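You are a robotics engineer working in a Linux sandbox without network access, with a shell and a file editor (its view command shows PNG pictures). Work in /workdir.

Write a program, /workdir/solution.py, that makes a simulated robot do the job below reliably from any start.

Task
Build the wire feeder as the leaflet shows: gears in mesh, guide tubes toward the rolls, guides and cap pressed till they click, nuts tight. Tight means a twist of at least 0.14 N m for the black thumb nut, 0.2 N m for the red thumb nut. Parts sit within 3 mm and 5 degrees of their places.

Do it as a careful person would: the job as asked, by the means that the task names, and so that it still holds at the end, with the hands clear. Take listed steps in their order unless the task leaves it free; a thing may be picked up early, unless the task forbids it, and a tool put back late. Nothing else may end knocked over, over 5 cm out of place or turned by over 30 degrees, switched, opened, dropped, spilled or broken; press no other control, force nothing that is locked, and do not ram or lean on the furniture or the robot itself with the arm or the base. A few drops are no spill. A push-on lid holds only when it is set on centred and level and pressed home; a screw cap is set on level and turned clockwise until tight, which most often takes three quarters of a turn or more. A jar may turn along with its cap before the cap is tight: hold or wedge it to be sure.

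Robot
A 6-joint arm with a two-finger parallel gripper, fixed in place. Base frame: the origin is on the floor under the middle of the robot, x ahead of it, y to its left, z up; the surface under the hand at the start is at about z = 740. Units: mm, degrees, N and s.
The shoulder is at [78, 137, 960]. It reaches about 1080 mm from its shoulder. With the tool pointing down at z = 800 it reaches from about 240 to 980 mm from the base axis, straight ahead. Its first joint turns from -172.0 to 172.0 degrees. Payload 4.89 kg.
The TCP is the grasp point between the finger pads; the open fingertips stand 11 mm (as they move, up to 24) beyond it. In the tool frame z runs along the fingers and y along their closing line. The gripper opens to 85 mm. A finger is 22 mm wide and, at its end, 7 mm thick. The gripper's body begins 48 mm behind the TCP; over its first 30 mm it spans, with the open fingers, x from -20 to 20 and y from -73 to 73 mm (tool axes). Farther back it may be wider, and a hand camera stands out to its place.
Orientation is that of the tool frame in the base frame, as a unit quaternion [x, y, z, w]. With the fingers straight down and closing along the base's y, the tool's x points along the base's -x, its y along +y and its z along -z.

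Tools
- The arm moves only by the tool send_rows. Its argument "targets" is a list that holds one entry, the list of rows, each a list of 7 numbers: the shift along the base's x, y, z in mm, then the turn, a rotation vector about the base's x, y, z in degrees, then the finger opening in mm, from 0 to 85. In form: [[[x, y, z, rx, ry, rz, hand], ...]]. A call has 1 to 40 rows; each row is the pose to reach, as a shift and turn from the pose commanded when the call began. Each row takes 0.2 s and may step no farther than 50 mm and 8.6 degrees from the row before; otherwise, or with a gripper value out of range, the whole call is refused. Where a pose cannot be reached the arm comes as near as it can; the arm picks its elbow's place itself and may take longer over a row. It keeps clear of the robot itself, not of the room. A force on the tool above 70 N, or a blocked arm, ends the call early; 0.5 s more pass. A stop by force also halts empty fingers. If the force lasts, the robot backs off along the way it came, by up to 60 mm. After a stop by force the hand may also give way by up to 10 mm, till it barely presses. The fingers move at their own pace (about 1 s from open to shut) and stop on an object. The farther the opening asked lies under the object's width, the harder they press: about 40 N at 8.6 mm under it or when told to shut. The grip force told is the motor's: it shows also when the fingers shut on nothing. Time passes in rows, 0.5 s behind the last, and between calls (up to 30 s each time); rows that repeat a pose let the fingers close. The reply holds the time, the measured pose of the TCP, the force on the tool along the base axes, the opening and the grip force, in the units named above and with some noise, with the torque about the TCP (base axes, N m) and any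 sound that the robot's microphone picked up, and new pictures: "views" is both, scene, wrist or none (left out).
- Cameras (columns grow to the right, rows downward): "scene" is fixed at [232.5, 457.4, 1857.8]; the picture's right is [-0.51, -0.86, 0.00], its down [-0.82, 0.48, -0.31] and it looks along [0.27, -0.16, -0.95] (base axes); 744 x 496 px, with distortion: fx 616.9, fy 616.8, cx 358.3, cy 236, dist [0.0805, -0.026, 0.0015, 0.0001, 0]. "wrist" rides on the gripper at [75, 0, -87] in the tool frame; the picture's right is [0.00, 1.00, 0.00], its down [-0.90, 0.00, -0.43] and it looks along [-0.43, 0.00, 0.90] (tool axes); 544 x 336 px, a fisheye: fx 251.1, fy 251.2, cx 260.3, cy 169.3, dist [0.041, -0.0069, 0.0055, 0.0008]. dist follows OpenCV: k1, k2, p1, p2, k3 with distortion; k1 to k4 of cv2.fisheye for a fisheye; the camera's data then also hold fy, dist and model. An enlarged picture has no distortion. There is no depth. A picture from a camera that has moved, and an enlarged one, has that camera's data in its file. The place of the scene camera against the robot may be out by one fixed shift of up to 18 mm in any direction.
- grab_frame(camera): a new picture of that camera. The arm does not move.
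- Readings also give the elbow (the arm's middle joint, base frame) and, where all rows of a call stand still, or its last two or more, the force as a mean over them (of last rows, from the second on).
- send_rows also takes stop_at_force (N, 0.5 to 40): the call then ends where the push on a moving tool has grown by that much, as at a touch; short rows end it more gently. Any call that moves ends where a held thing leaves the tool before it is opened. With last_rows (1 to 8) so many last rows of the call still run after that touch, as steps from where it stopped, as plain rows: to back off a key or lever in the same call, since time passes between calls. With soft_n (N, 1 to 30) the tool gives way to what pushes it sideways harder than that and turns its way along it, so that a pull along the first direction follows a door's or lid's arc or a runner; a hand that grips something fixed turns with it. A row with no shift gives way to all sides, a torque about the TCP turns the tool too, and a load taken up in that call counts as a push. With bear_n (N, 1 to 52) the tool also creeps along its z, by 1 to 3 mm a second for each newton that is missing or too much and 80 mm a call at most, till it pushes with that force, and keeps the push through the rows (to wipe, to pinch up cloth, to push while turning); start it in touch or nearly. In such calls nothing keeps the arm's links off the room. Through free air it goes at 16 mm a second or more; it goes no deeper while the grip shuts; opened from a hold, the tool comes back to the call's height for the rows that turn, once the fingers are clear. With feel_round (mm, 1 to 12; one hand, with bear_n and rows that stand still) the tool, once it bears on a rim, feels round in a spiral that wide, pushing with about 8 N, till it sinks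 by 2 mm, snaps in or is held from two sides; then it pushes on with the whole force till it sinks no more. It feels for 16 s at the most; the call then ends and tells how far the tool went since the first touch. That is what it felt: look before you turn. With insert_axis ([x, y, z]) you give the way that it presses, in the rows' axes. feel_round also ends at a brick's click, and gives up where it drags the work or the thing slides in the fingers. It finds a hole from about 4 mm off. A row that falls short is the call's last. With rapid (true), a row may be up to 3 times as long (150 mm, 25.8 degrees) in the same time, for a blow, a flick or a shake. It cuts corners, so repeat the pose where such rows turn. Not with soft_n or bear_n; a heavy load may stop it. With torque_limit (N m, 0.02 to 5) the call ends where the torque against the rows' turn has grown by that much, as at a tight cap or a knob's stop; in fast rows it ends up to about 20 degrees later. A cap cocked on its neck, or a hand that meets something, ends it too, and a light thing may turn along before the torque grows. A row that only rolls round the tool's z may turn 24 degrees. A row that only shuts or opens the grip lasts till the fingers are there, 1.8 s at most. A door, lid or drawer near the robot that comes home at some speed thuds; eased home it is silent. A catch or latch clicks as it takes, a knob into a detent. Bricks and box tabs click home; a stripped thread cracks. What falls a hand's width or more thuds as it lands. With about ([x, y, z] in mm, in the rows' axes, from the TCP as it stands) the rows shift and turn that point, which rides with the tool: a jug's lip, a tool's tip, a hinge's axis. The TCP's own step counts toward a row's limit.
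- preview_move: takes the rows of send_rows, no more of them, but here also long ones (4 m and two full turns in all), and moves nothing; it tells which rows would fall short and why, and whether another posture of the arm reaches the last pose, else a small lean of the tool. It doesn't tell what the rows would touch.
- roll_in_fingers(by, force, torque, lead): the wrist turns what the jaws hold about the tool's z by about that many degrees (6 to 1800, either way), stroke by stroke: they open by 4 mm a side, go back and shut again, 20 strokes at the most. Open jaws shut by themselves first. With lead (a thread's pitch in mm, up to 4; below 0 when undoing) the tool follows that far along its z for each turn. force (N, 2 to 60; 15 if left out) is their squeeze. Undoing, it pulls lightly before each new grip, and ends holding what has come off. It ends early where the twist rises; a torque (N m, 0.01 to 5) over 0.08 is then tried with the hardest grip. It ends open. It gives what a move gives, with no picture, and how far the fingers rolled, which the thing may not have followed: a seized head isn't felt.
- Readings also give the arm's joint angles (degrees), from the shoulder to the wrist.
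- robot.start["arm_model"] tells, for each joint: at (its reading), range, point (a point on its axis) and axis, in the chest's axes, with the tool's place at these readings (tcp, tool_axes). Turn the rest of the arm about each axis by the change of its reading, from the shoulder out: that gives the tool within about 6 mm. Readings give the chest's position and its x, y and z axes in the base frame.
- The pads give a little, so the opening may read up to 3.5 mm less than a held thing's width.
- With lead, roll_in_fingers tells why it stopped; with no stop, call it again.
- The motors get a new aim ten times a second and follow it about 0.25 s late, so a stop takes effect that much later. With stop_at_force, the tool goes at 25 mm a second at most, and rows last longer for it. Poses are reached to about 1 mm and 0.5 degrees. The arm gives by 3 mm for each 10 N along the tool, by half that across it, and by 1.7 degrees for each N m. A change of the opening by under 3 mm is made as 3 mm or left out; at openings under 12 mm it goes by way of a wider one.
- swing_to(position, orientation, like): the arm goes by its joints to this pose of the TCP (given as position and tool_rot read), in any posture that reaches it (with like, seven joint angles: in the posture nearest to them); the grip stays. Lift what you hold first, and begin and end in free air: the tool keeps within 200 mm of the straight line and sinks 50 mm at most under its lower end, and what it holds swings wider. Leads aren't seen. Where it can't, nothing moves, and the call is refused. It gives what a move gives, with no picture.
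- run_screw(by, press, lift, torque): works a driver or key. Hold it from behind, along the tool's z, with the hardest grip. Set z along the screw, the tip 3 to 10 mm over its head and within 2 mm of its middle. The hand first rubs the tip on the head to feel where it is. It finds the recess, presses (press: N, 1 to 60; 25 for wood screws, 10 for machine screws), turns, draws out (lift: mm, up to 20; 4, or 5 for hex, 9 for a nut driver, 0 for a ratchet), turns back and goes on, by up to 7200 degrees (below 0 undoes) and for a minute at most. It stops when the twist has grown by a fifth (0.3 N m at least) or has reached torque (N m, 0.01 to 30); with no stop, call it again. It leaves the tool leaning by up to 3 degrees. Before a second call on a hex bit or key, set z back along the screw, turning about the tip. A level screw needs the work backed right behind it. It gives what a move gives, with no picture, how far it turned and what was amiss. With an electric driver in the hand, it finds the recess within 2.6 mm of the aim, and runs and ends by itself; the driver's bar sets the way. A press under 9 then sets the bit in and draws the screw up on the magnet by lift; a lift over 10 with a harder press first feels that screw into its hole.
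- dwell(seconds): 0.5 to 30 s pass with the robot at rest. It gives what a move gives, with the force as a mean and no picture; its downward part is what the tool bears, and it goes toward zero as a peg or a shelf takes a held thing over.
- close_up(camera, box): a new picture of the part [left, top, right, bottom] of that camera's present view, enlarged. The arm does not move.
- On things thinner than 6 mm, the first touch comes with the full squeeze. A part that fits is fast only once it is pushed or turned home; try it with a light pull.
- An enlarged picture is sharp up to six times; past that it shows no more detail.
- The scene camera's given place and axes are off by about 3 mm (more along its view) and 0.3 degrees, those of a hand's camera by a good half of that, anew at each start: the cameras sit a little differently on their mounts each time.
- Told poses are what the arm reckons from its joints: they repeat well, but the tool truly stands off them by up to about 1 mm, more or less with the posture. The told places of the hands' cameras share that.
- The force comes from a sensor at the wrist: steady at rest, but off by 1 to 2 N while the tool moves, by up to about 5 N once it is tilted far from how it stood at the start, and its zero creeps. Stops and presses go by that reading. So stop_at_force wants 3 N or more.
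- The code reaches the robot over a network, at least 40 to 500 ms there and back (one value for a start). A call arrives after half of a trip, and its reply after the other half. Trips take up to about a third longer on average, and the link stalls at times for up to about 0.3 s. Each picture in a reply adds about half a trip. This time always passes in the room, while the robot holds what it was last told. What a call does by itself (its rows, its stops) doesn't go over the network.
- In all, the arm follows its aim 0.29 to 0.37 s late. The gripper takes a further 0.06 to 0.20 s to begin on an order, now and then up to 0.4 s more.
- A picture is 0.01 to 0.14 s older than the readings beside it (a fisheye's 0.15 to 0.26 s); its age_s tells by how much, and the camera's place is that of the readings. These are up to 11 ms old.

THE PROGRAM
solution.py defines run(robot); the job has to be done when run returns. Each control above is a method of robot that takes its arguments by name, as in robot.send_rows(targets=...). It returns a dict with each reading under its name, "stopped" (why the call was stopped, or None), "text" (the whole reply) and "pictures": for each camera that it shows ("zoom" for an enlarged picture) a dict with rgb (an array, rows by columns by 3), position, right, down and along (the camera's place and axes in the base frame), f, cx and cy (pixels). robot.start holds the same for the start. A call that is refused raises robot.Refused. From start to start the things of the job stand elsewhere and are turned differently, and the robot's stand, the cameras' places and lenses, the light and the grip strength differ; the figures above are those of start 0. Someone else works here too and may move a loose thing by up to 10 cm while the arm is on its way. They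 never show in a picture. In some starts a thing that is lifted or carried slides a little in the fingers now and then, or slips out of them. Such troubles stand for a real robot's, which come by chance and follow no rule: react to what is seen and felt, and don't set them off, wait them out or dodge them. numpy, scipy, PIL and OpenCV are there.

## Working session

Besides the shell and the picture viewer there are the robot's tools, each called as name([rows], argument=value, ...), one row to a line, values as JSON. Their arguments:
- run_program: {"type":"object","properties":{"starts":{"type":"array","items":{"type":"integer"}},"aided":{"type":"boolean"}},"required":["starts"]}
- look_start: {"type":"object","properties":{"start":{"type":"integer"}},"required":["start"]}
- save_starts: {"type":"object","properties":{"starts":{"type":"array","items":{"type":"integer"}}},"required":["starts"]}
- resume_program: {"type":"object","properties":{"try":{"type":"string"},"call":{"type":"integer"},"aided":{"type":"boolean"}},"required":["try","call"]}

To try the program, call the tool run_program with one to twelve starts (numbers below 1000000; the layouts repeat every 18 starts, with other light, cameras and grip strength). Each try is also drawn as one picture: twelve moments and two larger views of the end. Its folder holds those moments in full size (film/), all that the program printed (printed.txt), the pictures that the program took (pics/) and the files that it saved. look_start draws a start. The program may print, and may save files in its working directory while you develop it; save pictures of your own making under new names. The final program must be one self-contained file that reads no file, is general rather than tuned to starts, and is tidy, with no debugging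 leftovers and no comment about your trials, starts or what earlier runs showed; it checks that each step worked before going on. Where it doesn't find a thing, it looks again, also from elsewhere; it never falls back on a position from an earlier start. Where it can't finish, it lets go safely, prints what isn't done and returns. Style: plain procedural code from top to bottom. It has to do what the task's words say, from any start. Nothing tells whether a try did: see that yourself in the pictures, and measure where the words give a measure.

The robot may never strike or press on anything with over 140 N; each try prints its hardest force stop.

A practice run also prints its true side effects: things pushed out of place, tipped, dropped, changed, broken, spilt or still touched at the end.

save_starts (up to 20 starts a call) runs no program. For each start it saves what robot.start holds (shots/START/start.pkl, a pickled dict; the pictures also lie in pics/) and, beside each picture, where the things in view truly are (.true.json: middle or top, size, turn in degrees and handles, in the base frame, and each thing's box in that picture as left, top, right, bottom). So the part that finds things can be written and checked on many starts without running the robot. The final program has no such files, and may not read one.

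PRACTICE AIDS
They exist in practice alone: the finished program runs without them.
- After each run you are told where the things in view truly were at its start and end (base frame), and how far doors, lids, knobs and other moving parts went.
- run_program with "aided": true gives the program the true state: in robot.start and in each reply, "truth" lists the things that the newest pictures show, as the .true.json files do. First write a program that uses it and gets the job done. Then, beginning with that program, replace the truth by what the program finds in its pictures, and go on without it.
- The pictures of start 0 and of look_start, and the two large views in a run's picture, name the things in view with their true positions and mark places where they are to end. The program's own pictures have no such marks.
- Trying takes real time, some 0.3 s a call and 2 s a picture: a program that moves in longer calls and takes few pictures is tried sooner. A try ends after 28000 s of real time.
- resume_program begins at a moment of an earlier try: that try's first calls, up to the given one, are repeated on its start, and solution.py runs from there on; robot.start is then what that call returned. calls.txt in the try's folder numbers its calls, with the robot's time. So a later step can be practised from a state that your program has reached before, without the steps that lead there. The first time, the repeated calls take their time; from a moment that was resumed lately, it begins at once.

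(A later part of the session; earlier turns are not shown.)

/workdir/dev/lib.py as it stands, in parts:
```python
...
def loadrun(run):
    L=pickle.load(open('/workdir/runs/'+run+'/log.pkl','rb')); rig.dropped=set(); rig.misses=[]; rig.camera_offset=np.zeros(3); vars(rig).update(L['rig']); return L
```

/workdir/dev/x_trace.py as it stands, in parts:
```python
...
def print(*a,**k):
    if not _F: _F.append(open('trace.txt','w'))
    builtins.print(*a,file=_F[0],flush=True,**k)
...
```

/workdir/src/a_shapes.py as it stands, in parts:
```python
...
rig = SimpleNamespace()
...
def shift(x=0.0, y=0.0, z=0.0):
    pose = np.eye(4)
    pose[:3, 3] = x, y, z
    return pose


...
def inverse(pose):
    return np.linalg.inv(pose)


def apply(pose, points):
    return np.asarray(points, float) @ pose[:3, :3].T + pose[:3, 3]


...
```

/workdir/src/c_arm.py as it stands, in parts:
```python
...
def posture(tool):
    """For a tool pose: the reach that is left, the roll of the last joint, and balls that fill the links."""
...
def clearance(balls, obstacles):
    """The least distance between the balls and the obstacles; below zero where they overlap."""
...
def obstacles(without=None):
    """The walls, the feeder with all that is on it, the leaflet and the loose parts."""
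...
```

run_program(starts=[8,16,21,38,41,46,43,37,40,51,54,49])

```text
start 8: the program ran to its end; ended at 1118 s after 501 calls; force stops 0; side effects: none; picture: runs/033_start8/film.png
truly, at the start (base frame, mm): black pinion middle [462.0, 291.0, 750.0], turned -43.0 degrees; cream gear middle [719.0, 631.0, 750.0], turned 40.0 degrees; steel feed roll middle [755.0, 225.0, 746.0], turned 175.0 degrees; green pressure arm middle [436.0, 181.0, 753.0], turned 53.0 degrees; cream gear middle [549.0, 438.0, 750.0], turned -85.0 degrees; steel feed roll middle [439.0, -142.0, 746.0], turned 119.0 degrees; green pressure arm middle [744.0, 98.0, 753.0], turned 166.0 degrees; black thumb nut middle [628.0, -259.0, 748.0], turned 145.0 degrees; red thumb nut middle [529.0, -218.0, 748.0], turned -70.0 degrees; black thumb nut middle [812.0, -72.0, 748.0], turned 134.0 degrees; red thumb nut middle [573.0, -47.0, 748.0], turned 28.0 degrees; white inlet guide middle [684.0, 450.0, 749.0], turned 147.0 degrees; blue centre guide middle [623.0, 418.0, 749.0], turned 180.0 degrees; brass outlet guide middle [430.0, 638.0, 749.0], turned 176.0 degrees; yellow shaft cap middle [416.0, 430.0, 747.0], turned -96.0 degrees
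truly, at the end (base frame, mm): black pinion middle [580.0, 264.0, 810.0], turned 0.0 degrees; cream gear middle [593.0, 234.0, 810.0], turned -44.0 degrees; steel feed roll middle [593.0, 294.0, 814.0], turned -137.0 degrees; green pressure arm middle [650.0, 294.0, 811.0], turned -89.0 degrees; cream gear middle [593.0, 294.0, 810.0], turned -47.0 degrees; steel feed roll middle [593.0, 234.0, 814.0], turned -134.0 degrees; green pressure arm middle [650.0, 235.0, 811.0], turned -90.0 degrees; black thumb nut middle [593.0, 234.0, 829.0], turned 133.0 degrees; red thumb nut middle [658.0, 234.0, 828.0], turned 177.0 degrees; black thumb nut middle [593.0, 294.0, 829.0], turned 52.0 degrees; red thumb nut middle [658.0, 294.0, 828.0], turned -94.0 degrees; white inlet guide middle [612.0, 331.0, 812.0], turned -91.0 degrees; blue centre guide middle [612.0, 264.0, 812.0], turned 90.0 degrees; brass outlet guide middle [612.0, 197.0, 812.0], turned -90.0 degrees; yellow shaft cap middle [580.0, 264.0, 827.0], turned -115.0 degrees; wire feeder body middle [624.0, 241.0, 783.0], turned -90.0 degrees
fitted 15 dropped {'outlet guide', 'gear'}

start 16: the program ran to its end; ended at 471 s after 222 calls; force stops 0; side effects: none; picture: runs/033_start16/film.png
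truly, at the start (base frame, mm): black pinion middle [497.0, 417.0, 750.0], turned 15.0 degrees; cream gear middle [604.0, 704.0, 750.0], turned 61.0 degrees; steel feed roll middle [736.0, -279.0, 746.0], turned -81.0 degrees; green pressure arm middle [610.0, 8.0, 753.0], turned -132.0 degrees; cream gear middle [488.0, 177.0, 750.0], turned 88.0 degrees; steel feed roll middle [454.0, -224.0, 746.0], turned 72.0 degrees; green pressure arm middle [489.0, 79.0, 753.0], turned -114.0 degrees; black thumb nut middle [537.0, -103.0, 748.0], turned -159.0 degrees; red thumb nut middle [697.0, -214.0, 748.0], turned -158.0 degrees; black thumb nut middle [654.0, -97.0, 748.0], turned -25.0 degrees; red thumb nut middle [705.0, -128.0, 748.0], turned 93.0 degrees; white inlet guide middle [820.0, 455.0, 749.0], turned -60.0 degrees; blue centre guide middle [690.0, 501.0, 749.0], turned -38.0 degrees; brass outlet guide middle [614.0, 542.0, 749.0], turned -165.0 degrees; yellow shaft cap middle [439.0, 294.0, 747.0], turned -12.0 degrees; wire feeder body middle [625.0, 192.0, 783.0], turned -90.0 degrees
truly, at the end (base frame, mm): black pinion middle [583.0, 218.0, 810.0], turned -1.0 degrees; cream gear middle [595.0, 188.0, 810.0], turned 27.0 degrees; steel feed roll middle [736.0, -279.0, 746.0], turned -81.0 degrees; green pressure arm middle [610.0, 8.0, 753.0], turned -132.0 degrees; cream gear middle [596.0, 248.0, 810.0], turned 133.0 degrees; steel feed roll middle [454.0, -224.0, 746.0], turned 72.0 degrees; green pressure arm middle [489.0, 79.0, 753.0], turned -114.0 degrees; black thumb nut middle [537.0, -103.0, 748.0], turned -159.0 degrees; red thumb nut middle [697.0, -214.0, 748.0], turned -158.0 degrees; black thumb nut middle [654.0, -97.0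, 748.0], turned -25.0 degrees; red thumb nut middle [705.0, -128.0, 748.0], turned 93.0 degrees; white inlet guide middle [616.0, 285.0, 812.0], turned -92.0 degrees; blue centre guide middle [615.0, 218.0, 813.0], turned 90.0 degrees; brass outlet guide middle [614.0, 542.0, 749.0], turned -165.0 degrees; yellow shaft cap middle [583.0, 218.0, 827.0], turned -20.0 degrees; wire feeder body middle [627.0, 195.0, 783.0], turned -91.0 degrees
fitted 5 dropped set()

start 21: the program ran to its end; ended at 1249 s after 481 calls; force stops 0; side effects: none; picture: runs/033_start21/film.png
truly, at the start (base frame, mm): black pinion middle [917.0, 149.0, 750.0], turned 148.0 degrees; cream gear middle [768.0, 10.0, 750.0], turned 37.0 degrees; steel feed roll middle [802.0, -654.0, 746.0], turned 13.0 degrees; green pressure arm middle [738.0, -399.0, 753.0], turned 31.0 degrees; cream gear middle [800.0, 130.0, 750.0], turned -81.0 degrees; steel feed roll middle [887.0, -383.0, 746.0], turned -10.0 degrees; green pressure arm middle [527.0, -315.0, 753.0], turned -173.0 degrees; black thumb nut middle [602.0, -326.0, 748.0], turned -24.0 degrees; red thumb nut middle [685.0, -512.0, 748.0], turned -69.0 degrees; black thumb nut middle [557.0, -610.0, 748.0], turned -23.0 degrees; red thumb nut middle [627.0, -428.0, 748.0], turned 157.0 degrees; white inlet guide middle [803.0, 212.0, 749.0], turned -173.0 degrees; blue centre guide middle [620.0, 224.0, 749.0], turned 171.0 degrees; brass outlet guide middle [691.0, 133.0, 749.0], turned 164.0 degrees; yellow shaft cap middle [778.0, 341.0, 747.0], turned -8.0 degrees
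truly, at the end (base frame, mm): black pinion middle [680.0, -185.0, 810.0], turned 90.0 degrees; cream gear middle [693.0, -155.0, 810.0], turned -11.0 degrees; steel feed roll middle [693.0, -215.0, 814.0], turned 46.0 degrees; green pressure arm middle [750.0, -215.0, 811.0], turned -90.0 degrees; cream gear middle [693.0, -215.0, 810.0], turned -134.0 degrees; steel feed roll middle [693.0, -155.0, 814.0], turned -11.0 degrees; green pressure arm middle [750.0, -155.0, 811.0], turned -89.0 degrees; black thumb nut middle [693.0, -155.0, 829.0], turned 40.0 degrees; red thumb nut middle [758.0, -215.0, 828.0], turned 157.0 degrees; black thumb nut middle [693.0, -215.0, 829.0], turned -76.0 degrees; red thumb nut middle [758.0, -155.0, 828.0], turned 27.0 degrees; white inlet guide middle [712.0, -118.0, 812.0], turned -91.0 degrees; blue centre guide middle [712.0, -185.0, 812.0], turned 90.0 degrees; brass outlet guide middle [712.0, -252.0, 812.0], turned -90.0 degrees; yellow shaft cap middle [680.0, -185.0, 827.0], turned -53.0 degrees; wire feeder body middle [724.0, -208.0, 783.0], turned -90.0 degrees
fitted 15 dropped set()

start 38: the program ran to its end; ended at 1350 s after 491 calls; force stops 0; side effects: none; picture: runs/033_start38/film.png
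truly, at the start (base frame, mm): black pinion middle [515.0, 766.0, 750.0], turned 141.0 degrees; cream gear middle [565.0, 566.0, 750.0], turned -160.0 degrees; steel feed roll middle [871.0, -58.0, 746.0], turned 40.0 degrees; green pressure arm middle [663.0, -242.0, 753.0], turned 19.0 degrees; cream gear middle [652.0, 521.0, 750.0], turned 178.0 degrees; steel feed roll middle [695.0, 57.0, 746.0], turned -147.0 degrees; green pressure arm middle [469.0, -160.0, 753.0], turned 146.0 degrees; black thumb nut middle [653.0, -98.0, 748.0], turned -133.0 degrees; red thumb nut middle [712.0, -81.0, 748.0], turned 63.0 degrees; black thumb nut middle [736.0, -15.0, 748.0], turned 13.0 degrees; red thumb nut middle [603.0, 13.0, 748.0], turned 169.0 degrees; white inlet guide middle [534.0, 147.0, 749.0], turned 173.0 degrees; blue centre guide middle [796.0, 415.0, 749.0], turned 91.0 degrees; brass outlet guide middle [802.0, 602.0, 749.0], turned 48.0 degrees; yellow shaft cap middle [632.0, 456.0, 747.0], turned 3.0 degrees; wire feeder body middle [675.0, 242.0, 783.0], turned -90.0 degrees
truly, at the end (base frame, mm): black pinion middle [631.0, 265.0, 810.0], turned 91.0 degrees; cream gear middle [643.0, 235.0, 810.0], turned 136.0 degrees; steel feed roll middle [643.0, 235.0, 814.0], turned 46.0 degrees; green pressure arm middle [701.0, 235.0, 811.0], turned -89.0 degrees; cream gear middle [643.0, 295.0, 810.0], turned 153.0 degrees; steel feed roll middle [644.0, 295.0, 814.0], turned -117.0 degrees; green pressure arm middle [701.0, 295.0, 811.0], turned -90.0 degrees; black thumb nut middle [644.0, 235.0, 829.0], turned -156.0 degrees; red thumb nut middle [708.0, 295.0, 828.0], turned -62.0 degrees; black thumb nut middle [644.0, 295.0, 829.0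], turned -57.0 degrees; red thumb nut middle [708.0, 235.0, 828.0], turned 41.0 degrees; white inlet guide middle [662.0, 332.0, 812.0], turned -91.0 degrees; blue centre guide middle [662.0, 265.0, 812.0], turned -90.0 degrees; brass outlet guide middle [662.0, 198.0, 812.0], turned -90.0 degrees; yellow shaft cap middle [631.0, 265.0, 827.0], turned -7.0 degrees; wire feeder body middle [675.0, 242.0, 783.0], turned -90.0 degrees
fitted 15 dropped set()

start 41: the program ran to its end; ended at 1201 s after 502 calls; force stops 0; side effects: none; picture: runs/033_start41/film.png
truly, at the start (base frame, mm): black pinion middle [827.0, 533.0, 750.0], turned -84.0 degrees; cream gear middle [582.0, 492.0, 750.0], turned 156.0 degrees; steel feed roll middle [635.0, -101.0, 746.0], turned -110.0 degrees; green pressure arm middle [600.0, -277.0, 753.0], turned -97.0 degrees; cream gear middle [745.0, 385.0, 750.0], turned 19.0 degrees; steel feed roll middle [408.0, -149.0, 746.0], turned 180.0 degrees; green pressure arm middle [543.0, -166.0, 753.0], turned 90.0 degrees; black thumb nut middle [794.0, -104.0, 748.0], turned 141.0 degrees; red thumb nut middle [464.0, 214.0, 748.0], turned -180.0 degrees; black thumb nut middle [419.0, 0.0, 748.0], turned 3.0 degrees; red thumb nut middle [369.0, -36.0, 748.0], turned 87.0 degrees; white inlet guide middle [532.0, 652.0, 749.0], turned -116.0 degrees; blue centre guide middle [657.0, 540.0, 749.0], turned 116.0 degrees; brass outlet guide middle [710.0, 618.0, 749.0], turned 10.0 degrees; yellow shaft cap middle [686.0, 384.0, 747.0], turned -32.0 degrees; wire feeder body middle [625.0, 192.0, 783.0], turned -90.0 degrees
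truly, at the end (base frame, mm): black pinion middle [581.0, 215.0, 810.0], turned -89.0 degrees; cream gear middle [593.0, 185.0, 810.0], turned 136.0 degrees; steel feed roll middle [594.0, 245.0, 814.0], turned -46.0 degrees; green pressure arm middle [651.0, 185.0, 811.0], turned -89.0 degrees; cream gear middle [594.0, 245.0, 810.0], turned 44.0 degrees; steel feed roll middle [593.0, 185.0, 814.0], turned -134.0 degrees; green pressure arm middle [651.0, 245.0, 811.0], turned -90.0 degrees; black thumb nut middle [593.0, 245.0, 829.0], turned 68.0 degrees; red thumb nut middle [658.0, 185.0, 828.0], turned 18.0 degrees; black thumb nut middle [593.0, 185.0, 829.0], turned -18.0 degrees; red thumb nut middle [658.0, 245.0, 828.0], turned -6.0 degrees; white inlet guide middle [612.0, 282.0, 812.0], turned -91.0 degrees; blue centre guide middle [612.0, 215.0, 812.0], turned 90.0 degrees; brass outlet guide middle [612.0, 148.0, 812.0], turned -90.0 degrees; yellow shaft cap middle [581.0, 215.0, 827.0], turned -47.0 degrees; wire feeder body middle [625.0, 192.0, 783.0], turned -90.0 degrees
fitted 15 dropped set()

start 46: the program ran to its end; ended at 1084 s after 447 calls; force stops 0; side effects: none; picture: runs/033_start46/film.png
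truly, at the start (base frame, mm): black pinion middle [835.0, 133.0, 750.0], turned -65.0 degrees; cream gear middle [722.0, 496.0, 750.0], turned 139.0 degrees; steel feed roll middle [544.0, -165.0, 746.0], turned -167.0 degrees; green pressure arm middle [723.0, -105.0, 753.0], turned -76.0 degrees; cream gear middle [608.0, 569.0, 750.0], turned 144.0 degrees; steel feed roll middle [617.0, -83.0, 746.0], turned 116.0 degrees; green pressure arm middle [630.0, -260.0, 753.0], turned -66.0 degrees; black thumb nut middle [666.0, -18.0, 748.0], turned -74.0 degrees; red thumb nut middle [809.0, -313.0, 748.0], turned 99.0 degrees; black thumb nut middle [560.0, -2.0, 748.0], turned -120.0 degrees; red thumb nut middle [917.0, -54.0, 748.0], turned -102.0 degrees; white inlet guide middle [853.0, 603.0, 749.0], turned -29.0 degrees; blue centre guide middle [584.0, 415.0, 749.0], turned 158.0 degrees; brass outlet guide middle [685.0, 348.0, 749.0], turned -48.0 degrees; yellow shaft cap middle [756.0, 372.0, 747.0], turned 39.0 degrees
truly, at the end (base frame, mm): black pinion middle [680.0, 165.0, 810.0], turned 0.0 degrees; cream gear middle [693.0, 195.0, 810.0], turned 133.0 degrees; steel feed roll middle [693.0, 135.0, 814.0], turned -152.0 degrees; green pressure arm middle [749.0, 194.0, 811.0], turned -89.0 degrees; cream gear middle [693.0, 135.0, 810.0], turned 118.0 degrees; steel feed roll middle [693.0, 195.0, 814.0], turned 133.0 degrees; green pressure arm middle [750.0, 135.0, 811.0], turned -90.0 degrees; black thumb nut middle [693.0, 195.0, 829.0], turned -145.0 degrees; red thumb nut middle [757.0, 135.0, 828.0], turned -28.0 degrees; black thumb nut middle [693.0, 135.0, 829.0], turned 171.0 degrees; red thumb nut middle [757.0, 195.0,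 828.0], turned 97.0 degrees; white inlet guide middle [711.0, 232.0, 812.0], turned -91.0 degrees; blue centre guide middle [711.0, 165.0, 812.0], turned 89.0 degrees; brass outlet guide middle [711.0, 98.0, 812.0], turned -91.0 degrees; yellow shaft cap middle [680.0, 165.0, 827.0], turned 24.0 degrees; wire feeder body middle [724.0, 142.0, 783.0], turned -90.0 degrees
fitted 15 dropped set()

start 43: the program ran to its end; ended at 1154 s after 490 calls; force stops 0; side effects: none; picture: runs/033_start43/film.png
truly, at the start (base frame, mm): black pinion middle [506.0, 486.0, 750.0], turned -139.0 degrees; cream gear middle [702.0, 767.0, 750.0], turned 27.0 degrees; steel feed roll middle [593.0, -35.0, 746.0], turned -29.0 degrees; green pressure arm middle [705.0, -44.0, 753.0], turned 15.0 degrees; cream gear middle [814.0, 533.0, 750.0], turned -115.0 degrees; steel feed roll middle [802.0, -76.0, 746.0], turned -81.0 degrees; green pressure arm middle [734.0, 53.0, 753.0], turned 164.0 degrees; black thumb nut middle [904.0, -16.0, 748.0], turned 111.0 degrees; red thumb nut middle [803.0, 33.0, 748.0], turned -6.0 degrees; black thumb nut middle [534.0, 231.0, 748.0], turned -161.0 degrees; red thumb nut middle [935.0, 50.0, 748.0], turned -15.0 degrees; white inlet guide middle [606.0, 402.0, 749.0], turned -97.0 degrees; blue centre guide middle [559.0, 304.0, 749.0], turned -57.0 degrees; brass outlet guide middle [737.0, 510.0, 749.0], turned -122.0 degrees; yellow shaft cap middle [646.0, 559.0, 747.0], turned 137.0 degrees
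truly, at the end (base frame, mm): black pinion middle [681.0, 265.0, 810.0], turned -177.0 degrees; cream gear middle [693.0, 235.0, 810.0], turned -44.0 degrees; steel feed roll middle [693.0, 294.0, 814.0], turned 44.0 degrees; green pressure arm middle [750.0, 235.0, 811.0], turned -90.0 degrees; cream gear middle [693.0, 295.0, 810.0], turned -136.0 degrees; steel feed roll middle [693.0, 234.0, 814.0], turned -44.0 degrees; green pressure arm middle [750.0, 295.0, 811.0], turned -89.0 degrees; black thumb nut middle [693.0, 235.0, 829.0], turned 89.0 degrees; red thumb nut middle [758.0, 295.0, 828.0], turned -144.0 degrees; black thumb nut middle [693.0, 295.0, 829.0], turned 98.0 degrees; red thumb nut middle [758.0, 235.0, 828.0], turned 126.0 degrees; white inlet guide middle [712.0, 332.0, 812.0], turned -91.0 degrees; blue centre guide middle [712.0, 265.0, 812.0], turned 90.0 degrees; brass outlet guide middle [712.0, 198.0, 812.0], turned -90.0 degrees; yellow shaft cap middle [681.0, 265.0, 827.0], turned 122.0 degrees; wire feeder body middle [725.0, 242.0, 783.0], turned -90.0 degrees
fitted 15 dropped set()

start 37: the program ran to its end; ended at 1184 s after 495 calls; force stops 0; side effects: none; picture: runs/033_start37/film.png
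truly, at the start (base frame, mm): black pinion middle [643.0, 808.0, 750.0], turned 61.0 degrees; cream gear middle [777.0, 628.0, 750.0], turned 138.0 degrees; steel feed roll middle [494.0, 298.0, 746.0], turned 168.0 degrees; green pressure arm middle [735.0, 94.0, 753.0], turned 8.0 degrees; cream gear middle [627.0, 533.0, 750.0], turned -78.0 degrees; steel feed roll middle [411.0, 115.0, 746.0], turned -103.0 degrees; green pressure arm middle [691.0, -86.0, 753.0], turned 152.0 degrees; black thumb nut middle [770.0, -3.0, 748.0], turned 175.0 degrees; red thumb nut middle [680.0, 79.0, 748.0], turned 18.0 degrees; black thumb nut middle [468.0, -9.0, 748.0], turned 33.0 degrees; red thumb nut middle [496.0, 110.0, 748.0], turned -51.0 degrees; white inlet guide middle [467.0, 675.0, 749.0], turned -5.0 degrees; blue centre guide middle [540.0, 538.0, 749.0], turned -76.0 degrees; brass outlet guide middle [511.0, 741.0, 749.0], turned -27.0 degrees; yellow shaft cap middle [750.0, 368.0, 747.0], turned -15.0 degrees; wire feeder body middle [625.0, 292.0, 783.0], turned -90.0 degrees
truly, at the end (base frame, mm): black pinion middle [580.0, 315.0, 810.0], turned 90.0 degrees; cream gear middle [593.0, 285.0, 810.0], turned 118.0 degrees; steel feed roll middle [593.0, 345.0, 814.0], turned -137.0 degrees; green pressure arm middle [650.0, 344.0, 811.0], turned -87.0 degrees; cream gear middle [593.0, 345.0, 810.0], turned -47.0 degrees; steel feed roll middle [593.0, 285.0, 814.0], turned -152.0 degrees; green pressure arm middle [650.0, 285.0, 811.0], turned -90.0 degrees; black thumb nut middle [593.0, 345.0, 829.0], turned 93.0 degrees; red thumb nut middle [658.0, 345.0, 828.0], turned -100.0 degrees; black thumb nut middle [593.0, 285.0, 829.0], turned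 24.0 degrees; red thumb nut middle [658.0, 285.0, 828.0], turned 169.0 degrees; white inlet guide middle [611.0, 382.0, 812.0], turned -91.0 degrees; blue centre guide middle [612.0, 315.0, 812.0], turned -90.0 degrees; brass outlet guide middle [612.0, 248.0, 812.0], turned -90.0 degrees; yellow shaft cap middle [580.0, 315.0, 827.0], turned -15.0 degrees; wire feeder body middle [624.0, 292.0, 783.0], turned -90.0 degrees
fitted 15 dropped {'roll'}

start 40: the program ran to its end; ended at 1177 s after 466 calls; force stops 0; side effects: none; picture: runs/033_start40/film.png
truly, at the start (base frame, mm): black pinion middle [857.0, 245.0, 750.0], turned 176.0 degrees; cream gear middle [571.0, -84.0, 750.0], turned -52.0 degrees; steel feed roll middle [672.0, -393.0, 746.0], turned -56.0 degrees; green pressure arm middle [684.0, -496.0, 753.0], turned -140.0 degrees; cream gear middle [613.0, 340.0, 750.0], turned 33.0 degrees; steel feed roll middle [783.0, -302.0, 746.0], turned -149.0 degrees; green pressure arm middle [505.0, -186.0, 753.0], turned 169.0 degrees; black thumb nut middle [697.0, -313.0, 748.0], turned 71.0 degrees; red thumb nut middle [899.0, -288.0, 748.0], turned 143.0 degrees; black thumb nut middle [836.0, -364.0, 748.0], turned -131.0 degrees; red thumb nut middle [768.0, -464.0, 748.0], turned 178.0 degrees; white inlet guide middle [789.0, 130.0, 749.0], turned 165.0 degrees; blue centre guide middle [542.0, 103.0, 749.0], turned 101.0 degrees; brass outlet guide middle [738.0, 194.0, 749.0], turned 87.0 degrees; yellow shaft cap middle [577.0, -10.0, 747.0], turned 6.0 degrees
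truly, at the end (base frame, mm): black pinion middle [680.0, -85.0, 810.0], turned 92.0 degrees; cream gear middle [693.0, -55.0, 810.0], turned -47.0 degrees; steel feed roll middle [693.0, -115.0, 814.0], turned -44.0 degrees; green pressure arm middle [750.0, -115.0, 811.0], turned -90.0 degrees; cream gear middle [693.0, -115.0, 810.0], turned -44.0 degrees; steel feed roll middle [693.0, -55.0, 814.0], turned -136.0 degrees; green pressure arm middle [750.0, -55.0, 811.0], turned -89.0 degrees; black thumb nut middle [693.0, -55.0, 829.0], turned 137.0 degrees; red thumb nut middle [758.0, -55.0, 828.0], turned 5.0 degrees; black thumb nut middle [693.0, -115.0, 829.0], turned 162.0 degrees; red thumb nut middle [758.0, -115.0, 828.0], turned 53.0 degrees; white inlet guide middle [712.0, -18.0, 812.0], turned -90.0 degrees; blue centre guide middle [712.0, -85.0, 812.0], turned -90.0 degrees; brass outlet guide middle [712.0, -152.0, 812.0], turned -90.0 degrees; yellow shaft cap middle [680.0, -85.0, 827.0], turned -9.0 degrees; wire feeder body middle [724.0, -108.0, 783.0], turned -90.0 degrees
fitted 15 dropped set()

start 51: the program ran to its end; ended at 1229 s after 495 calls; force stops 0; side effects: none; picture: runs/033_start51/film.png
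truly, at the start (base frame, mm): black pinion middle [410.0, 467.0, 750.0], turned -67.0 degrees; cream gear middle [697.0, 421.0, 750.0], turned -169.0 degrees; steel feed roll middle [747.0, 136.0, 746.0], turned -160.0 degrees; green pressure arm middle [682.0, -149.0, 753.0], turned 114.0 degrees; cream gear middle [621.0, 533.0, 750.0], turned 48.0 degrees; steel feed roll middle [492.0, 285.0, 746.0], turned 24.0 degrees; green pressure arm middle [700.0, -45.0, 753.0], turned 69.0 degrees; black thumb nut middle [579.0, 18.0, 748.0], turned -131.0 degrees; red thumb nut middle [481.0, 61.0, 748.0], turned -168.0 degrees; black thumb nut middle [647.0, 33.0, 748.0], turned 150.0 degrees; red thumb nut middle [480.0, -179.0, 748.0], turned 176.0 degrees; white inlet guide middle [760.0, 352.0, 749.0], turned 66.0 degrees; blue centre guide middle [591.0, 606.0, 749.0], turned 165.0 degrees; brass outlet guide middle [792.0, 419.0, 749.0], turned 91.0 degrees; yellow shaft cap middle [540.0, 361.0, 747.0], turned 148.0 degrees
truly, at the end (base frame, mm): black pinion middle [580.0, 215.0, 810.0], turned -90.0 degrees; cream gear middle [593.0, 245.0, 810.0], turned -137.0 degrees; steel feed roll middle [594.0, 245.0, 814.0], turned 133.0 degrees; green pressure arm middle [650.0, 185.0, 811.0], turned -90.0 degrees; cream gear middle [593.0, 185.0, 810.0], turned 29.0 degrees; steel feed roll middle [593.0, 185.0, 814.0], turned -61.0 degrees; green pressure arm middle [650.0, 245.0, 811.0], turned -89.0 degrees; black thumb nut middle [593.0, 185.0, 829.0], turned -19.0 degrees; red thumb nut middle [658.0, 245.0, 828.0], turned 50.0 degrees; black thumb nut middle [593.0, 245.0, 829.0], turned 66.0 degrees; red thumb nut middle [658.0, 185.0, 828.0],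 turned 75.0 degrees; white inlet guide middle [611.0, 282.0, 812.0], turned -91.0 degrees; blue centre guide middle [612.0, 215.0, 812.0], turned 90.0 degrees; brass outlet guide middle [612.0, 148.0, 812.0], turned -90.0 degrees; yellow shaft cap middle [580.0, 215.0, 827.0], turned 133.0 degrees; wire feeder body middle [624.0, 192.0, 783.0], turned -90.0 degrees
fitted 15 dropped set()

start 54: the program ran to its end; ended at 1271 s after 524 calls; force stops 0; side effects: none; picture: runs/033_start54/film.png
truly, at the start (base frame, mm): black pinion middle [804.0, 604.0, 750.0], turned 52.0 degrees; cream gear middle [620.0, 616.0, 750.0], turned -106.0 degrees; steel feed roll middle [608.0, -204.0, 746.0], turned -121.0 degrees; green pressure arm middle [421.0, 332.0, 753.0], turned 131.0 degrees; cream gear middle [738.0, 672.0, 750.0], turned 175.0 degrees; steel feed roll middle [709.0, 233.0, 746.0], turned 50.0 degrees; green pressure arm middle [461.0, -26.0, 753.0], turned -45.0 degrees; black thumb nut middle [615.0, 40.0, 748.0], turned 142.0 degrees; red thumb nut middle [536.0, 123.0, 748.0], turned 148.0 degrees; black thumb nut middle [541.0, -76.0, 748.0], turned 150.0 degrees; red thumb nut middle [420.0, 86.0, 748.0], turned 170.0 degrees; white inlet guide middle [433.0, 441.0, 749.0], turned 125.0 degrees; blue centre guide middle [459.0, 692.0, 749.0], turned -159.0 degrees; brass outlet guide middle [596.0, 489.0, 749.0], turned 119.0 degrees; yellow shaft cap middle [521.0, 460.0, 747.0], turned -13.0 degrees
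truly, at the end (base frame, mm): black pinion middle [531.0, 315.0, 810.0], turned 90.0 degrees; cream gear middle [543.0, 345.0, 810.0], turned -118.0 degrees; steel feed roll middle [543.0, 285.0, 814.0], turned -44.0 degrees; green pressure arm middle [600.0, 345.0, 811.0], turned -90.0 degrees; cream gear middle [543.0, 285.0, 810.0], turned 136.0 degrees; steel feed roll middle [543.0, 345.0, 814.0], turned 152.0 degrees; green pressure arm middle [600.0, 286.0, 811.0], turned -90.0 degrees; black thumb nut middle [543.0, 345.0, 829.0], turned 74.0 degrees; red thumb nut middle [608.0, 345.0, 828.0], turned 13.0 degrees; black thumb nut middle [543.0, 285.0, 829.0], turned 141.0 degrees; red thumb nut middle [608.0, 285.0, 828.0], turned 36.0 degrees; white inlet guide middle [562.0, 382.0, 812.0], turned -91.0 degrees; blue centre guide middle [562.0, 315.0, 812.0], turned 90.0 degrees; brass outlet guide middle [562.0, 248.0, 812.0], turned -90.0 degrees; yellow shaft cap middle [531.0, 315.0, 827.0], turned -28.0 degrees; wire feeder body middle [575.0, 292.0, 783.0], turned -90.0 degrees
fitted 15 dropped set()

start 49: the program ran to its end; ended at 1404 s after 536 calls; force stops 0; side effects: none; picture: runs/033_start49/film.png
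truly, at the start (base frame, mm): black pinion middle [801.0, 217.0, 750.0], turned -119.0 degrees; cream gear middle [585.0, 648.0, 750.0], turned -147.0 degrees; steel feed roll middle [863.0, -105.0, 746.0], turned 131.0 degrees; green pressure arm middle [659.0, 39.0, 753.0], turned -113.0 degrees; cream gear middle [667.0, 656.0, 750.0], turned -90.0 degrees; steel feed roll middle [546.0, -47.0, 746.0], turned 132.0 degrees; green pressure arm middle [567.0, -139.0, 753.0], turned -117.0 degrees; black thumb nut middle [615.0, -233.0, 748.0], turned 124.0 degrees; red thumb nut middle [532.0, 14.0, 748.0], turned -159.0 degrees; black thumb nut middle [863.0, 34.0, 748.0], turned -5.0 degrees; red thumb nut middle [564.0, 70.0, 748.0], turned -77.0 degrees; white inlet guide middle [721.0, 478.0, 749.0], turned 58.0 degrees; blue centre guide middle [632.0, 526.0, 749.0], turned 49.0 degrees; brass outlet guide middle [512.0, 458.0, 749.0], turned 89.0 degrees; yellow shaft cap middle [785.0, 646.0, 747.0], turned 77.0 degrees
truly, at the end (base frame, mm): black pinion middle [630.0, 265.0, 810.0], turned -88.0 degrees; cream gear middle [643.0, 235.0, 810.0], turned 136.0 degrees; steel feed roll middle [643.0, 234.0, 814.0], turned 136.0 degrees; green pressure arm middle [701.0, 294.0, 811.0], turned -89.0 degrees; cream gear middle [643.0, 295.0, 810.0], turned -119.0 degrees; steel feed roll middle [643.0, 294.0, 814.0], turned 151.0 degrees; green pressure arm middle [700.0, 234.0, 811.0], turned -89.0 degrees; black thumb nut middle [643.0, 295.0, 829.0], turned 84.0 degrees; red thumb nut middle [708.0, 295.0, 828.0], turned 79.0 degrees; black thumb nut middle [643.0, 235.0, 829.0], turned -42.0 degrees; red thumb nut middle [708.0, 235.0, 828.0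], turned 140.0 degrees; white inlet guide middle [662.0, 332.0, 812.0], turned -90.0 degrees; blue centre guide middle [662.0, 265.0, 812.0], turned 90.0 degrees; brass outlet guide middle [662.0, 198.0, 812.0], turned -90.0 degrees; yellow shaft cap middle [631.0, 265.0, 827.0], turned 85.0 degrees; wire feeder body middle [675.0, 242.0, 783.0], turned -90.0 degrees
fitted 15 dropped {'outlet guide'}
```

```bash
cd /workdir; grep -c leant runs/033*/trace.txt | tr '\n' ' '; grep -n "locate (inlet" runs/033_start16/trace.txt | head -1; awk '/locate \(inlet/{f=1} f' runs/033_start16/trace.txt | cut -c1-250 | head -90
```

```text
runs/033_start16/trace.txt:2 runs/033_start21/trace.txt:0 runs/033_start37/trace.txt:0 runs/033_start38/trace.txt:0 runs/033_start40/trace.txt:0 runs/033_start41/trace.txt:0 runs/033_start43/trace.txt:0 runs/033_start46/trace.txt:0 runs/033_start49/trace.txt:0 runs/033_start51/trace.txt:0 runs/033_start54/trace.txt:0 runs/033_start8/trace.txt:0 55:#112 t253  locate (inlet guide) -> <kind=inlet guide pose=P(834.2 475.1 748.0|80.9 -46.9 -46.9) share=0.80 close=True> 
#112 t253  locate (inlet guide) -> <kind=inlet guide pose=P(834.2 475.1 748.0|80.9 -46.9 -46.9) share=0.80 close=True> 
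#112 t253  plan_moving  -> (<width=44 risk=0.00>,P(706.8 395.0 748.0|69.3 -69.3 -69.3)) 
#117 t265  pick  -> True 
    grip change [0.0 0.2 -0.8] [-0.0 -0.0 0.1] shares 0.84 0.84 0.96 gap 44.0 N 40.5 
   #121 send_rows {'stop_at_force': 4.0} [-180.0 60.3 -34.7] F [-0.4, 0.2, 0.2] M [-0.01, -0.1, 0.01] gap 44.0 | stopped in row 7: force
#123 t275  set_down  -> True 
#123 t275  locate (inlet guide) -> <kind=inlet guide pose=P(706.8 395.0 748.0|69.3 -69.3 -69.3) share=1.00 close=True> 
#123 t275  plan_moving  -> (<width=12 risk=0.00>,P(684.8 395.0 739.2|0.0 0.0 180.0)) 
#128 t286  pick  -> True 
    grip change [0.0 -0.3 -0.3] [0.0 0.0 0.6] shares 0.79 0.79 0.85 gap 12.0 N 41.5 
   #132 send_rows {'stop_at_force': 4.0} [-162.1 60.1 -13.4] F [2.4, -0.7, -3.0] M [0.52, 0.23, 0.29] gap 12.0 | stopped in row 10: force
#134 t298  set_down  -> True 
#134 t298  locate (inlet guide) -> <kind=inlet guide pose=P(684.8 395.0 739.2|0.0 0.0 180.0) share=1.00 close=True> 
#139 t306  pick  -> True 
    plate P(-0.1 -0.5 0.0|0.0 0.0 0.1) share 0.92
    grip change [-0.0 -0.0 -0.1] [-0.0 -0.0 -1.4] shares 0.74 0.74 0.87 gap 12.0 N 41.8 
   #144 send_rows {'stop_at_force': 5.0} [-78.0 -12.1 51.6] F [1.9, -1.1, -1.5] M [0.08, -0.03, 0.01] gap 12.0 | stopped in row 5: force
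   #145 send_rows {'bear_n': 7} [-77.9 -12.0 46.4] F [2.4, -1.8, 7.0] M [-0.17, 0.05, 0.01] gap 12.0 | 
#145 t318   ease_in  -> True 
   #146 send_rows {'bear_n': 26} [-77.8 -12.1 45.5] F [-2.0, -4.0, 24.5] M [-0.12, 0.29, -0.01] gap 12.0 | mean force: [-2.05, -3.83, 23.8] / heard: snap
    at let-go inlet guide P(-77.9 -12.1 -8.4|-0.3 0.3 -0.0) F [-2.0, -4.0, 24.5]
    seat inlet guide P(-0.1 0.0 0.8|-0.0 -0.0 -0.1) share 0.64
#149 t325  install  -> True 
#149 t325 assemble  -> True cpu3
#153 t331   inspect (<kind=centre guide pose=P(703.5 518.5 748.0|86.3 -29.9 -29.9) share=0.80 close=False>) -> None 
#153 t331  locate (centre guide) -> <kind=centre guide pose=P(703.9 518.5 748.0|-36.6 -105.1 105.1) share=0.86 close=True> 
#153 t331  plan_moving  -> (<width=12 risk=12.00>,P(684.9 475.0 739.2|-0.0 -0.0 -120.0)) 
   #157 send_rows {'stop_at_force': 6} [-250.4 35.1 -14.2] F [2.7, -0.4, -3.6] M [0.42, 0.06, 0.21] gap 21.6 | the forearm leant on something, up to 61 N / hardest press of base, trunk or arm so far: 50 N / stops so far: 1 / stopped in row 10: the ar
#158 t345  pick  -> False 
#161 t348   inspect (<kind=centre guide pose=P(703.9 518.5 748.0|-36.6 -105.1 105.1) share=0.86 close=False>) -> None 
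#161 t348  locate (centre guide) -> <kind=centre guide pose=P(703.5 518.3 748.0|-36.4 -105.3 105.3) share=0.87 close=True> 
#161 t348  plan_moving  -> (<width=12 risk=12.00>,P(684.9 475.0 739.2|-0.0 -0.0 -120.0)) 
   #165 send_rows {'stop_at_force': 6} [-252.8 37.6 -14.4] F [1.5, -0.9, -3.8] M [0.48, -0.08, 0.14] gap 21.6 | the forearm leant on something, up to 63 N / hardest press of base, trunk or arm so far: 53 N / stops so far: 2 / stopped in row 10: the a
#166 t363  pick  -> False 
#169 t367   inspect (<kind=centre guide pose=P(703.5 518.3 748.0|-36.4 -105.3 105.3) share=0.87 close=False>) -> None 
#169 t367  locate (centre guide) -> <kind=centre guide pose=P(703.9 518.9 748.0|-36.6 -105.1 105.1) share=0.91 close=True> 
#169 t367  plan_moving  -> (<width=44 risk=0.00>,P(695.9 494.0 748.0|-29.6 -110.4 110.4)) 
#174 t379  pick  -> True 
    grip change [-0.0 -0.0 0.5] [-0.0 -0.0 0.0] shares 0.79 0.79 0.90 gap 44.0 N 41.5 
   #178 send_rows {'stop_at_force': 4.0} [-259.5 61.2 -34.9] F [0.7, -0.2, 0.0] M [0.05, 0.04, 0.0] gap 44.0 | hardest press of base, trunk or arm so far: 53 N / stops so far: 2 / stopped in row 8: force
#180 t388  set_down  -> True 
#180 t388  locate (centre guide) -> <kind=centre guide pose=P(695.9 494.0 748.0|-29.6 -110.4 110.4) share=1.00 close=True> 
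#180 t388  plan_moving  -> (<width=12 risk=10.29>,P(684.9 475.0 739.2|-0.0 -0.0 -120.0)) 
#187 t405  pick  -> True 
    grip change [0.0 0.0 -1.3] [-0.0 0.0 0.8] shares 1.00 1.00 1.00 gap 12.0 N 41.3 
   #191 send_rows {'stop_at_force': 4.0} [-269.5 43.2 -1.8] F [-1.4, -1.8, 1.1] M [0.16, -0.31, 0.14] gap 12.0 | hardest press of base, trunk or arm so far: 53 N / stops so far: 2 / stopped in row 8: force
#193 t418  set_down  -> True 
#193 t418  locate (centre guide) -> <kind=centre guide pose=P(684.9 475.0 739.2|-0.0 -0.0 -120.0) share=1.00 close=True> 
#198 t426  pick  -> True 
    plate P(-3.0 1.3 -0.0|0.0 0.0 0.3) share 0.57
    grip change [-0.0 -0.2 -0.5] [0.0 -0.0 0.1] shares 0.83 0.83 0.99 gap 12.0 N 41.8 
   #203 send_rows {'stop_at_force': 5.0} [-0.1 -12.9 53.2] F [0.5, 0.7, 0.3] M [-0.08, 0.0, 0.0] gap 12.0 | hardest press of base, trunk or arm so far: 53 N / stops so far: 2 / stopped in row 5: force
   #204 send_rows {'bear_n': 7} [-0.3 -12.7 53.1] F [-1.7, 0.1, 7.0] M [0.05, 0.11, 0.01] gap 12.0 | hardest press of base, trunk or arm so far: 53 N / stops so far: 2
   #205 send_rows {'bear_n': 10, 'feel_round': 3} [0.9 -11.5 46.4] F [0.1, 0.4, 1.3] M [0.02, -0.01, 0.0] gap 12.0 | mean force: [-0.58, 0.09, 6.54] / the tool went since the first touch: [1.3, -1.2, -6.7] / hardest press of base, trunk or arm so far
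#205 t441   ease_in  -> True 
   #206 send_rows {'bear_n': 26} [0.7 -11.2 44.9] F [-6.4, -0.7, 27.4] M [-0.09, 0.27, -0.02] gap 12.0 | mean force: [-4.78, -0.13, 23.21] / heard: snap / hardest press of base, trunk or arm so far: 53 N / stops so far: 2
    at let-go centre guide P(0.6 -9.3 -8.7|1.4 0.2 -0.1) F [-6.4, -0.7, 27.4]
    seat centre guide P(0.1 0.0 3.5|0.0 0.0 0.3) share 0.85
    seat centre guide P(-0.1 0.1 0.1|0.0 -0.0 -1.7) share 0.40
    seat centre guide P(0.0 0.0 0.6|-0.0 0.0 1.1) share 0.44
#213 t454  install  -> False 
#213 t454  locate (centre guide) -> <kind=centre guide pose=P(613.1 218.0 793.6|0.0 -0.1 -89.3) share=0.85 close=True high=3.51> 
#213 t454  plan_moving  -> (<width=12 risk=0.00>,P(464.7 215.1 739.2|0.0 0.0 -80.0)) 
   #218 send_rows {} [0.0 -11.9 82.3] F [0.6, -0.3, -1.5] M [0.06, 0.06, -0.01] gap 12.0 | heard: pop / hardest press of base, trunk or arm so far: 53 N / stops so far: 2
#218 t463  pick  -> True 
    TRAVEL FAILED 0 calls; from P(613.5 218.1 880.2|-0.1 179.9 -0.0) to P(464.8 215.5 825.6|15.8 -179.0 -0.2) at P(613.5 218.1 880.4|0.2 -179.8 -0.2) reach 97 roll 1 stops so far: 2
#218 t463  set_down  -> False 
    TRAVEL FAILED 0 calls; from P(613.5 218.1 880.2|-0.1 179.9 -0.0) to P(464.4 215.2 825.6|127.1 -127.0 0.2) at P(613.5 218.1 880.4|0.2 -179.8 -0.2) reach 96 roll -79 stops so far: 2
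#218 t463   set_down  -> False 
    TRAVEL FAILED 0 calls; from P(613.5 218.1 880.2|-0.1 179.9 -0.0) to P(524.4 395.2 825.6|127.1 -127.0 0.2) at P(613.5 218.1 880.4|0.2 -179.8 -0.2) reach 248 roll -62 stops so far: 2
#218 t463   set_down  -> False 
    TRAVEL FAILED 0 calls; from P(613.5 218.1 880.2|-0.1 179.9 -0.0) to P(544.5 415.2 825.6|127.1 -127.0 0.2) at P(613.5 218.1 880.4|0.2 -179.8 -0.2) reach 276 roll -62 stops so far: 2
#218 t463   set_down  -> False 
    TRAVEL FAILED 0 calls; from P(613.5 218.1 880.2|-0.1 179.9 -0.0) to P(564.5 435.2 825.6|127.1 -127.0 0.2) at P(613.5 218.1 880.4|0.2 -179.8 -0.2) reach 252 roll -61 stops so far: 2
#218 t463   set_down  -> False 
#218 t463  put_aside  -> None 
#218 t463 assemble  -> False cpu10
   #219 send_rows {'stop_at_force': 5.0} [0.1 -11.7 51.2] F [0.4, -0.8, 1.0] M [0.14, -0.02, 0.0] gap 12.0 | hardest press of base, trunk or arm so far: 53 N / stops so far: 2 / stopped in row 8: force
    at let-go centre guide P(0.5 -11.8 -3.3|-0.0 -0.0 -0.3) F [0.4, -0.8, 1.0]
Not fitted: centre guide, outlet guide, roll, roll, black nut, black nut, arm, arm, red nut, red nut
```

```bash
cd /workdir && grep "leant" runs/033_start16/trace.txt | cut -c1-420; ls runs/033_start16/ runs/033_start16/film; cat > dev/t31.py <<'EOF'
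from lib import *
L=loadrun('033_start16'); print(sorted(L['states']))
vars(rig).update(pickle.loads(L['states'][151]))
S={d['call']:d for d in L['log']}
for c in (156,164):
    T=S[c]['read']@shift(z=40); print(T, 'plate frame',apply(inverse(rig.plate),T[:3,3]))
    B=posture(T)[3]; print(posture(T)[:3])
    O=obstacles()
    for b in B: print(b,apply(inverse(rig.plate),b[:3]),'%.0f'%clearance(b[None],O),np.argmin([clearance(b[None],[o]) for o in O]),'%.0f'%(b[2]-b[3]-rig.table))
print(vars(rig).keys(), rig.shoulder, rig.upper_arm, rig.forearm, rig.side_step, rig.wrist_step, rig.hand_length)
EOF
python3 dev/t31.py
```

```text
   #157 send_rows {'stop_at_force': 6} [-250.4 35.1 -14.2] F [2.7, -0.4, -3.6] M [0.42, 0.06, 0.21] gap 21.6 | the forearm leant on something, up to 61 N / hardest press of base, trunk or arm so far: 50 N / stops so far: 1 / stopped in row 10: the arm was blocked (forearm on something outside)
   #165 send_rows {'stop_at_force': 6} [-252.8 37.6 -14.4] F [1.5, -0.9, -3.8] M [0.48, -0.08, 0.14] gap 21.6 | the forearm leant on something, up to 63 N / hardest press of base, trunk or arm so far: 53 N / stops so far: 2 / stopped in row 10: the arm was blocked (forearm on something outside)
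runs/033_start16/:
calls.txt
film
film.png
log.pkl
pics
printed.txt
solution.py
trace.txt

runs/033_start16/film:
00_0s.png
01_18s.png
02_52s.png
03_97s.png
04_126s.png
05_159s.png
06_201s.png
07_240s.png
08_282s.png
09_338s.png
10_420s.png
11_471s.png
[33, 50, 54, 75, 92, 110, 123, 134, 151, 158, 166, 180, 193, 213]
[[  0.43   0.79   0.44 668.04]
 [  0.55  -0.62   0.56 473.44]
 [  0.71   0.    -0.7  770.53]
 [  0.     0.     0.     1.  ]] plate frame [-258.27   44.04  -27.54]
(261.67391600174017, np.float64(157.29011640843103), np.float64(21.19607105600263))
[592.56 377.34 891.71  48.  ] [-162.19  -31.39   93.69] 49 37 105
[566.25 343.83 933.96  60.  ] [-128.7   -57.69  135.96] 55 37 135
[550.9  324.29 958.61  60.  ] [-109.16  -73.03  160.61] 76 37 159
[491.48 310.95 875.52  60.  ] [ -95.94 -132.57   77.6 ] 35 2 76
[515.71 248.48 875.52  60.  ] [ -33.44 -108.42   77.53] 16 36 76
[484.21 329.69 875.52  60.  ] [-114.69 -139.82   77.62] 41 2 76
[545.35 172.03 875.52  60.  ] [ 43.05 -78.86  77.45] 2 36 76
[523.06 179.47 910.29  52.  ] [  35.6  -101.1   112.26] 43 36 119
[497.75 169.66 962.45  52.  ] [  45.41 -126.35  164.45] 102 36 171
[ 472.45  159.84 1014.61   52.  ] [  55.22 -151.6   216.64] 160 36 223
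[ 447.14  150.03 1066.77   52.  ] [  65.03 -176.84  268.83] 219 36 276
[ 421.83  140.22 1118.93   52.  ] [  74.84 -202.09  321.02] 277 36 328
[ 396.52  130.4  1171.09   52.  ] [  84.66 -227.34  373.2 ] 336 36 380
[ 371.22  120.59 1223.25   75.  ] [  94.47 -252.58  425.39] 372 36 409
[[ -0.43  -0.79   0.44 667.8 ]
 [ -0.56   0.62   0.56 472.87]
 [ -0.71  -0.    -0.71 770.66]
 [  0.     0.     0.     1.  ]] plate frame [-257.7    43.79  -27.42]
(261.2866600286766, np.float64(-22.894164375860505), np.float64(21.180407243338372))
[592.51 377.06 892.18  48.  ] [-161.91  -31.45   94.15] 49 37 105
[566.26 343.65 934.54  60.  ] [-128.52  -57.68  136.54] 55 37 135
[550.95 324.16 959.26  60.  ] [-109.03  -72.98  161.26] 77 37 160
[491.32 310.74 876.33  60.  ] [ -95.73 -132.73   78.41] 36 2 77
[515.53 248.27 876.33  60.  ] [ -33.22 -108.59   78.34] 16 36 77
[484.06 329.48 876.33  60.  ] [-114.48 -139.97   78.43] 41 2 77
[545.16 171.8  876.33  60.  ] [ 43.27 -79.06  78.26] 3 36 77
[522.84 179.24 911.09  52.  ] [  35.83 -101.32  113.06] 44 36 120
[497.49 169.42 963.23  52.  ] [  45.65 -126.61  165.23] 102 36 172
[ 472.15  159.6  1015.36   52.  ] [  55.47 -151.89  217.39] 161 36 224
[ 446.8   149.78 1067.5    52.  ] [  65.29 -177.18  269.56] 219 36 276
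[ 421.45  139.96 1119.64   52.  ] [  75.11 -202.47  321.73] 278 36 328
[ 396.1   130.13 1171.78   52.  ] [  84.92 -227.76  373.9 ] 337 36 381
[ 370.76  120.31 1223.92   75.  ] [  94.74 -253.05  426.07] 373 36 410
dict_keys(['dropped', 'misses', 'camera_offset', 'clicks', 'tool', 'gap', 'shoulder', 'upper_arm', 'forearm', 'side_step', 'wrist_step', 'hand_length', 'aim', 'opening', 'mount', 'mount_error', 'table', 'plate', 'leaflet', 'held', 'loose', 'fitted', 'surveys', 'steps', 'bench', 'lens']) [ 60.   -0.1 960.2] 424.9885943411545 391.9973125196467 134.00348 99.93514000000003 242.09445000000002
```

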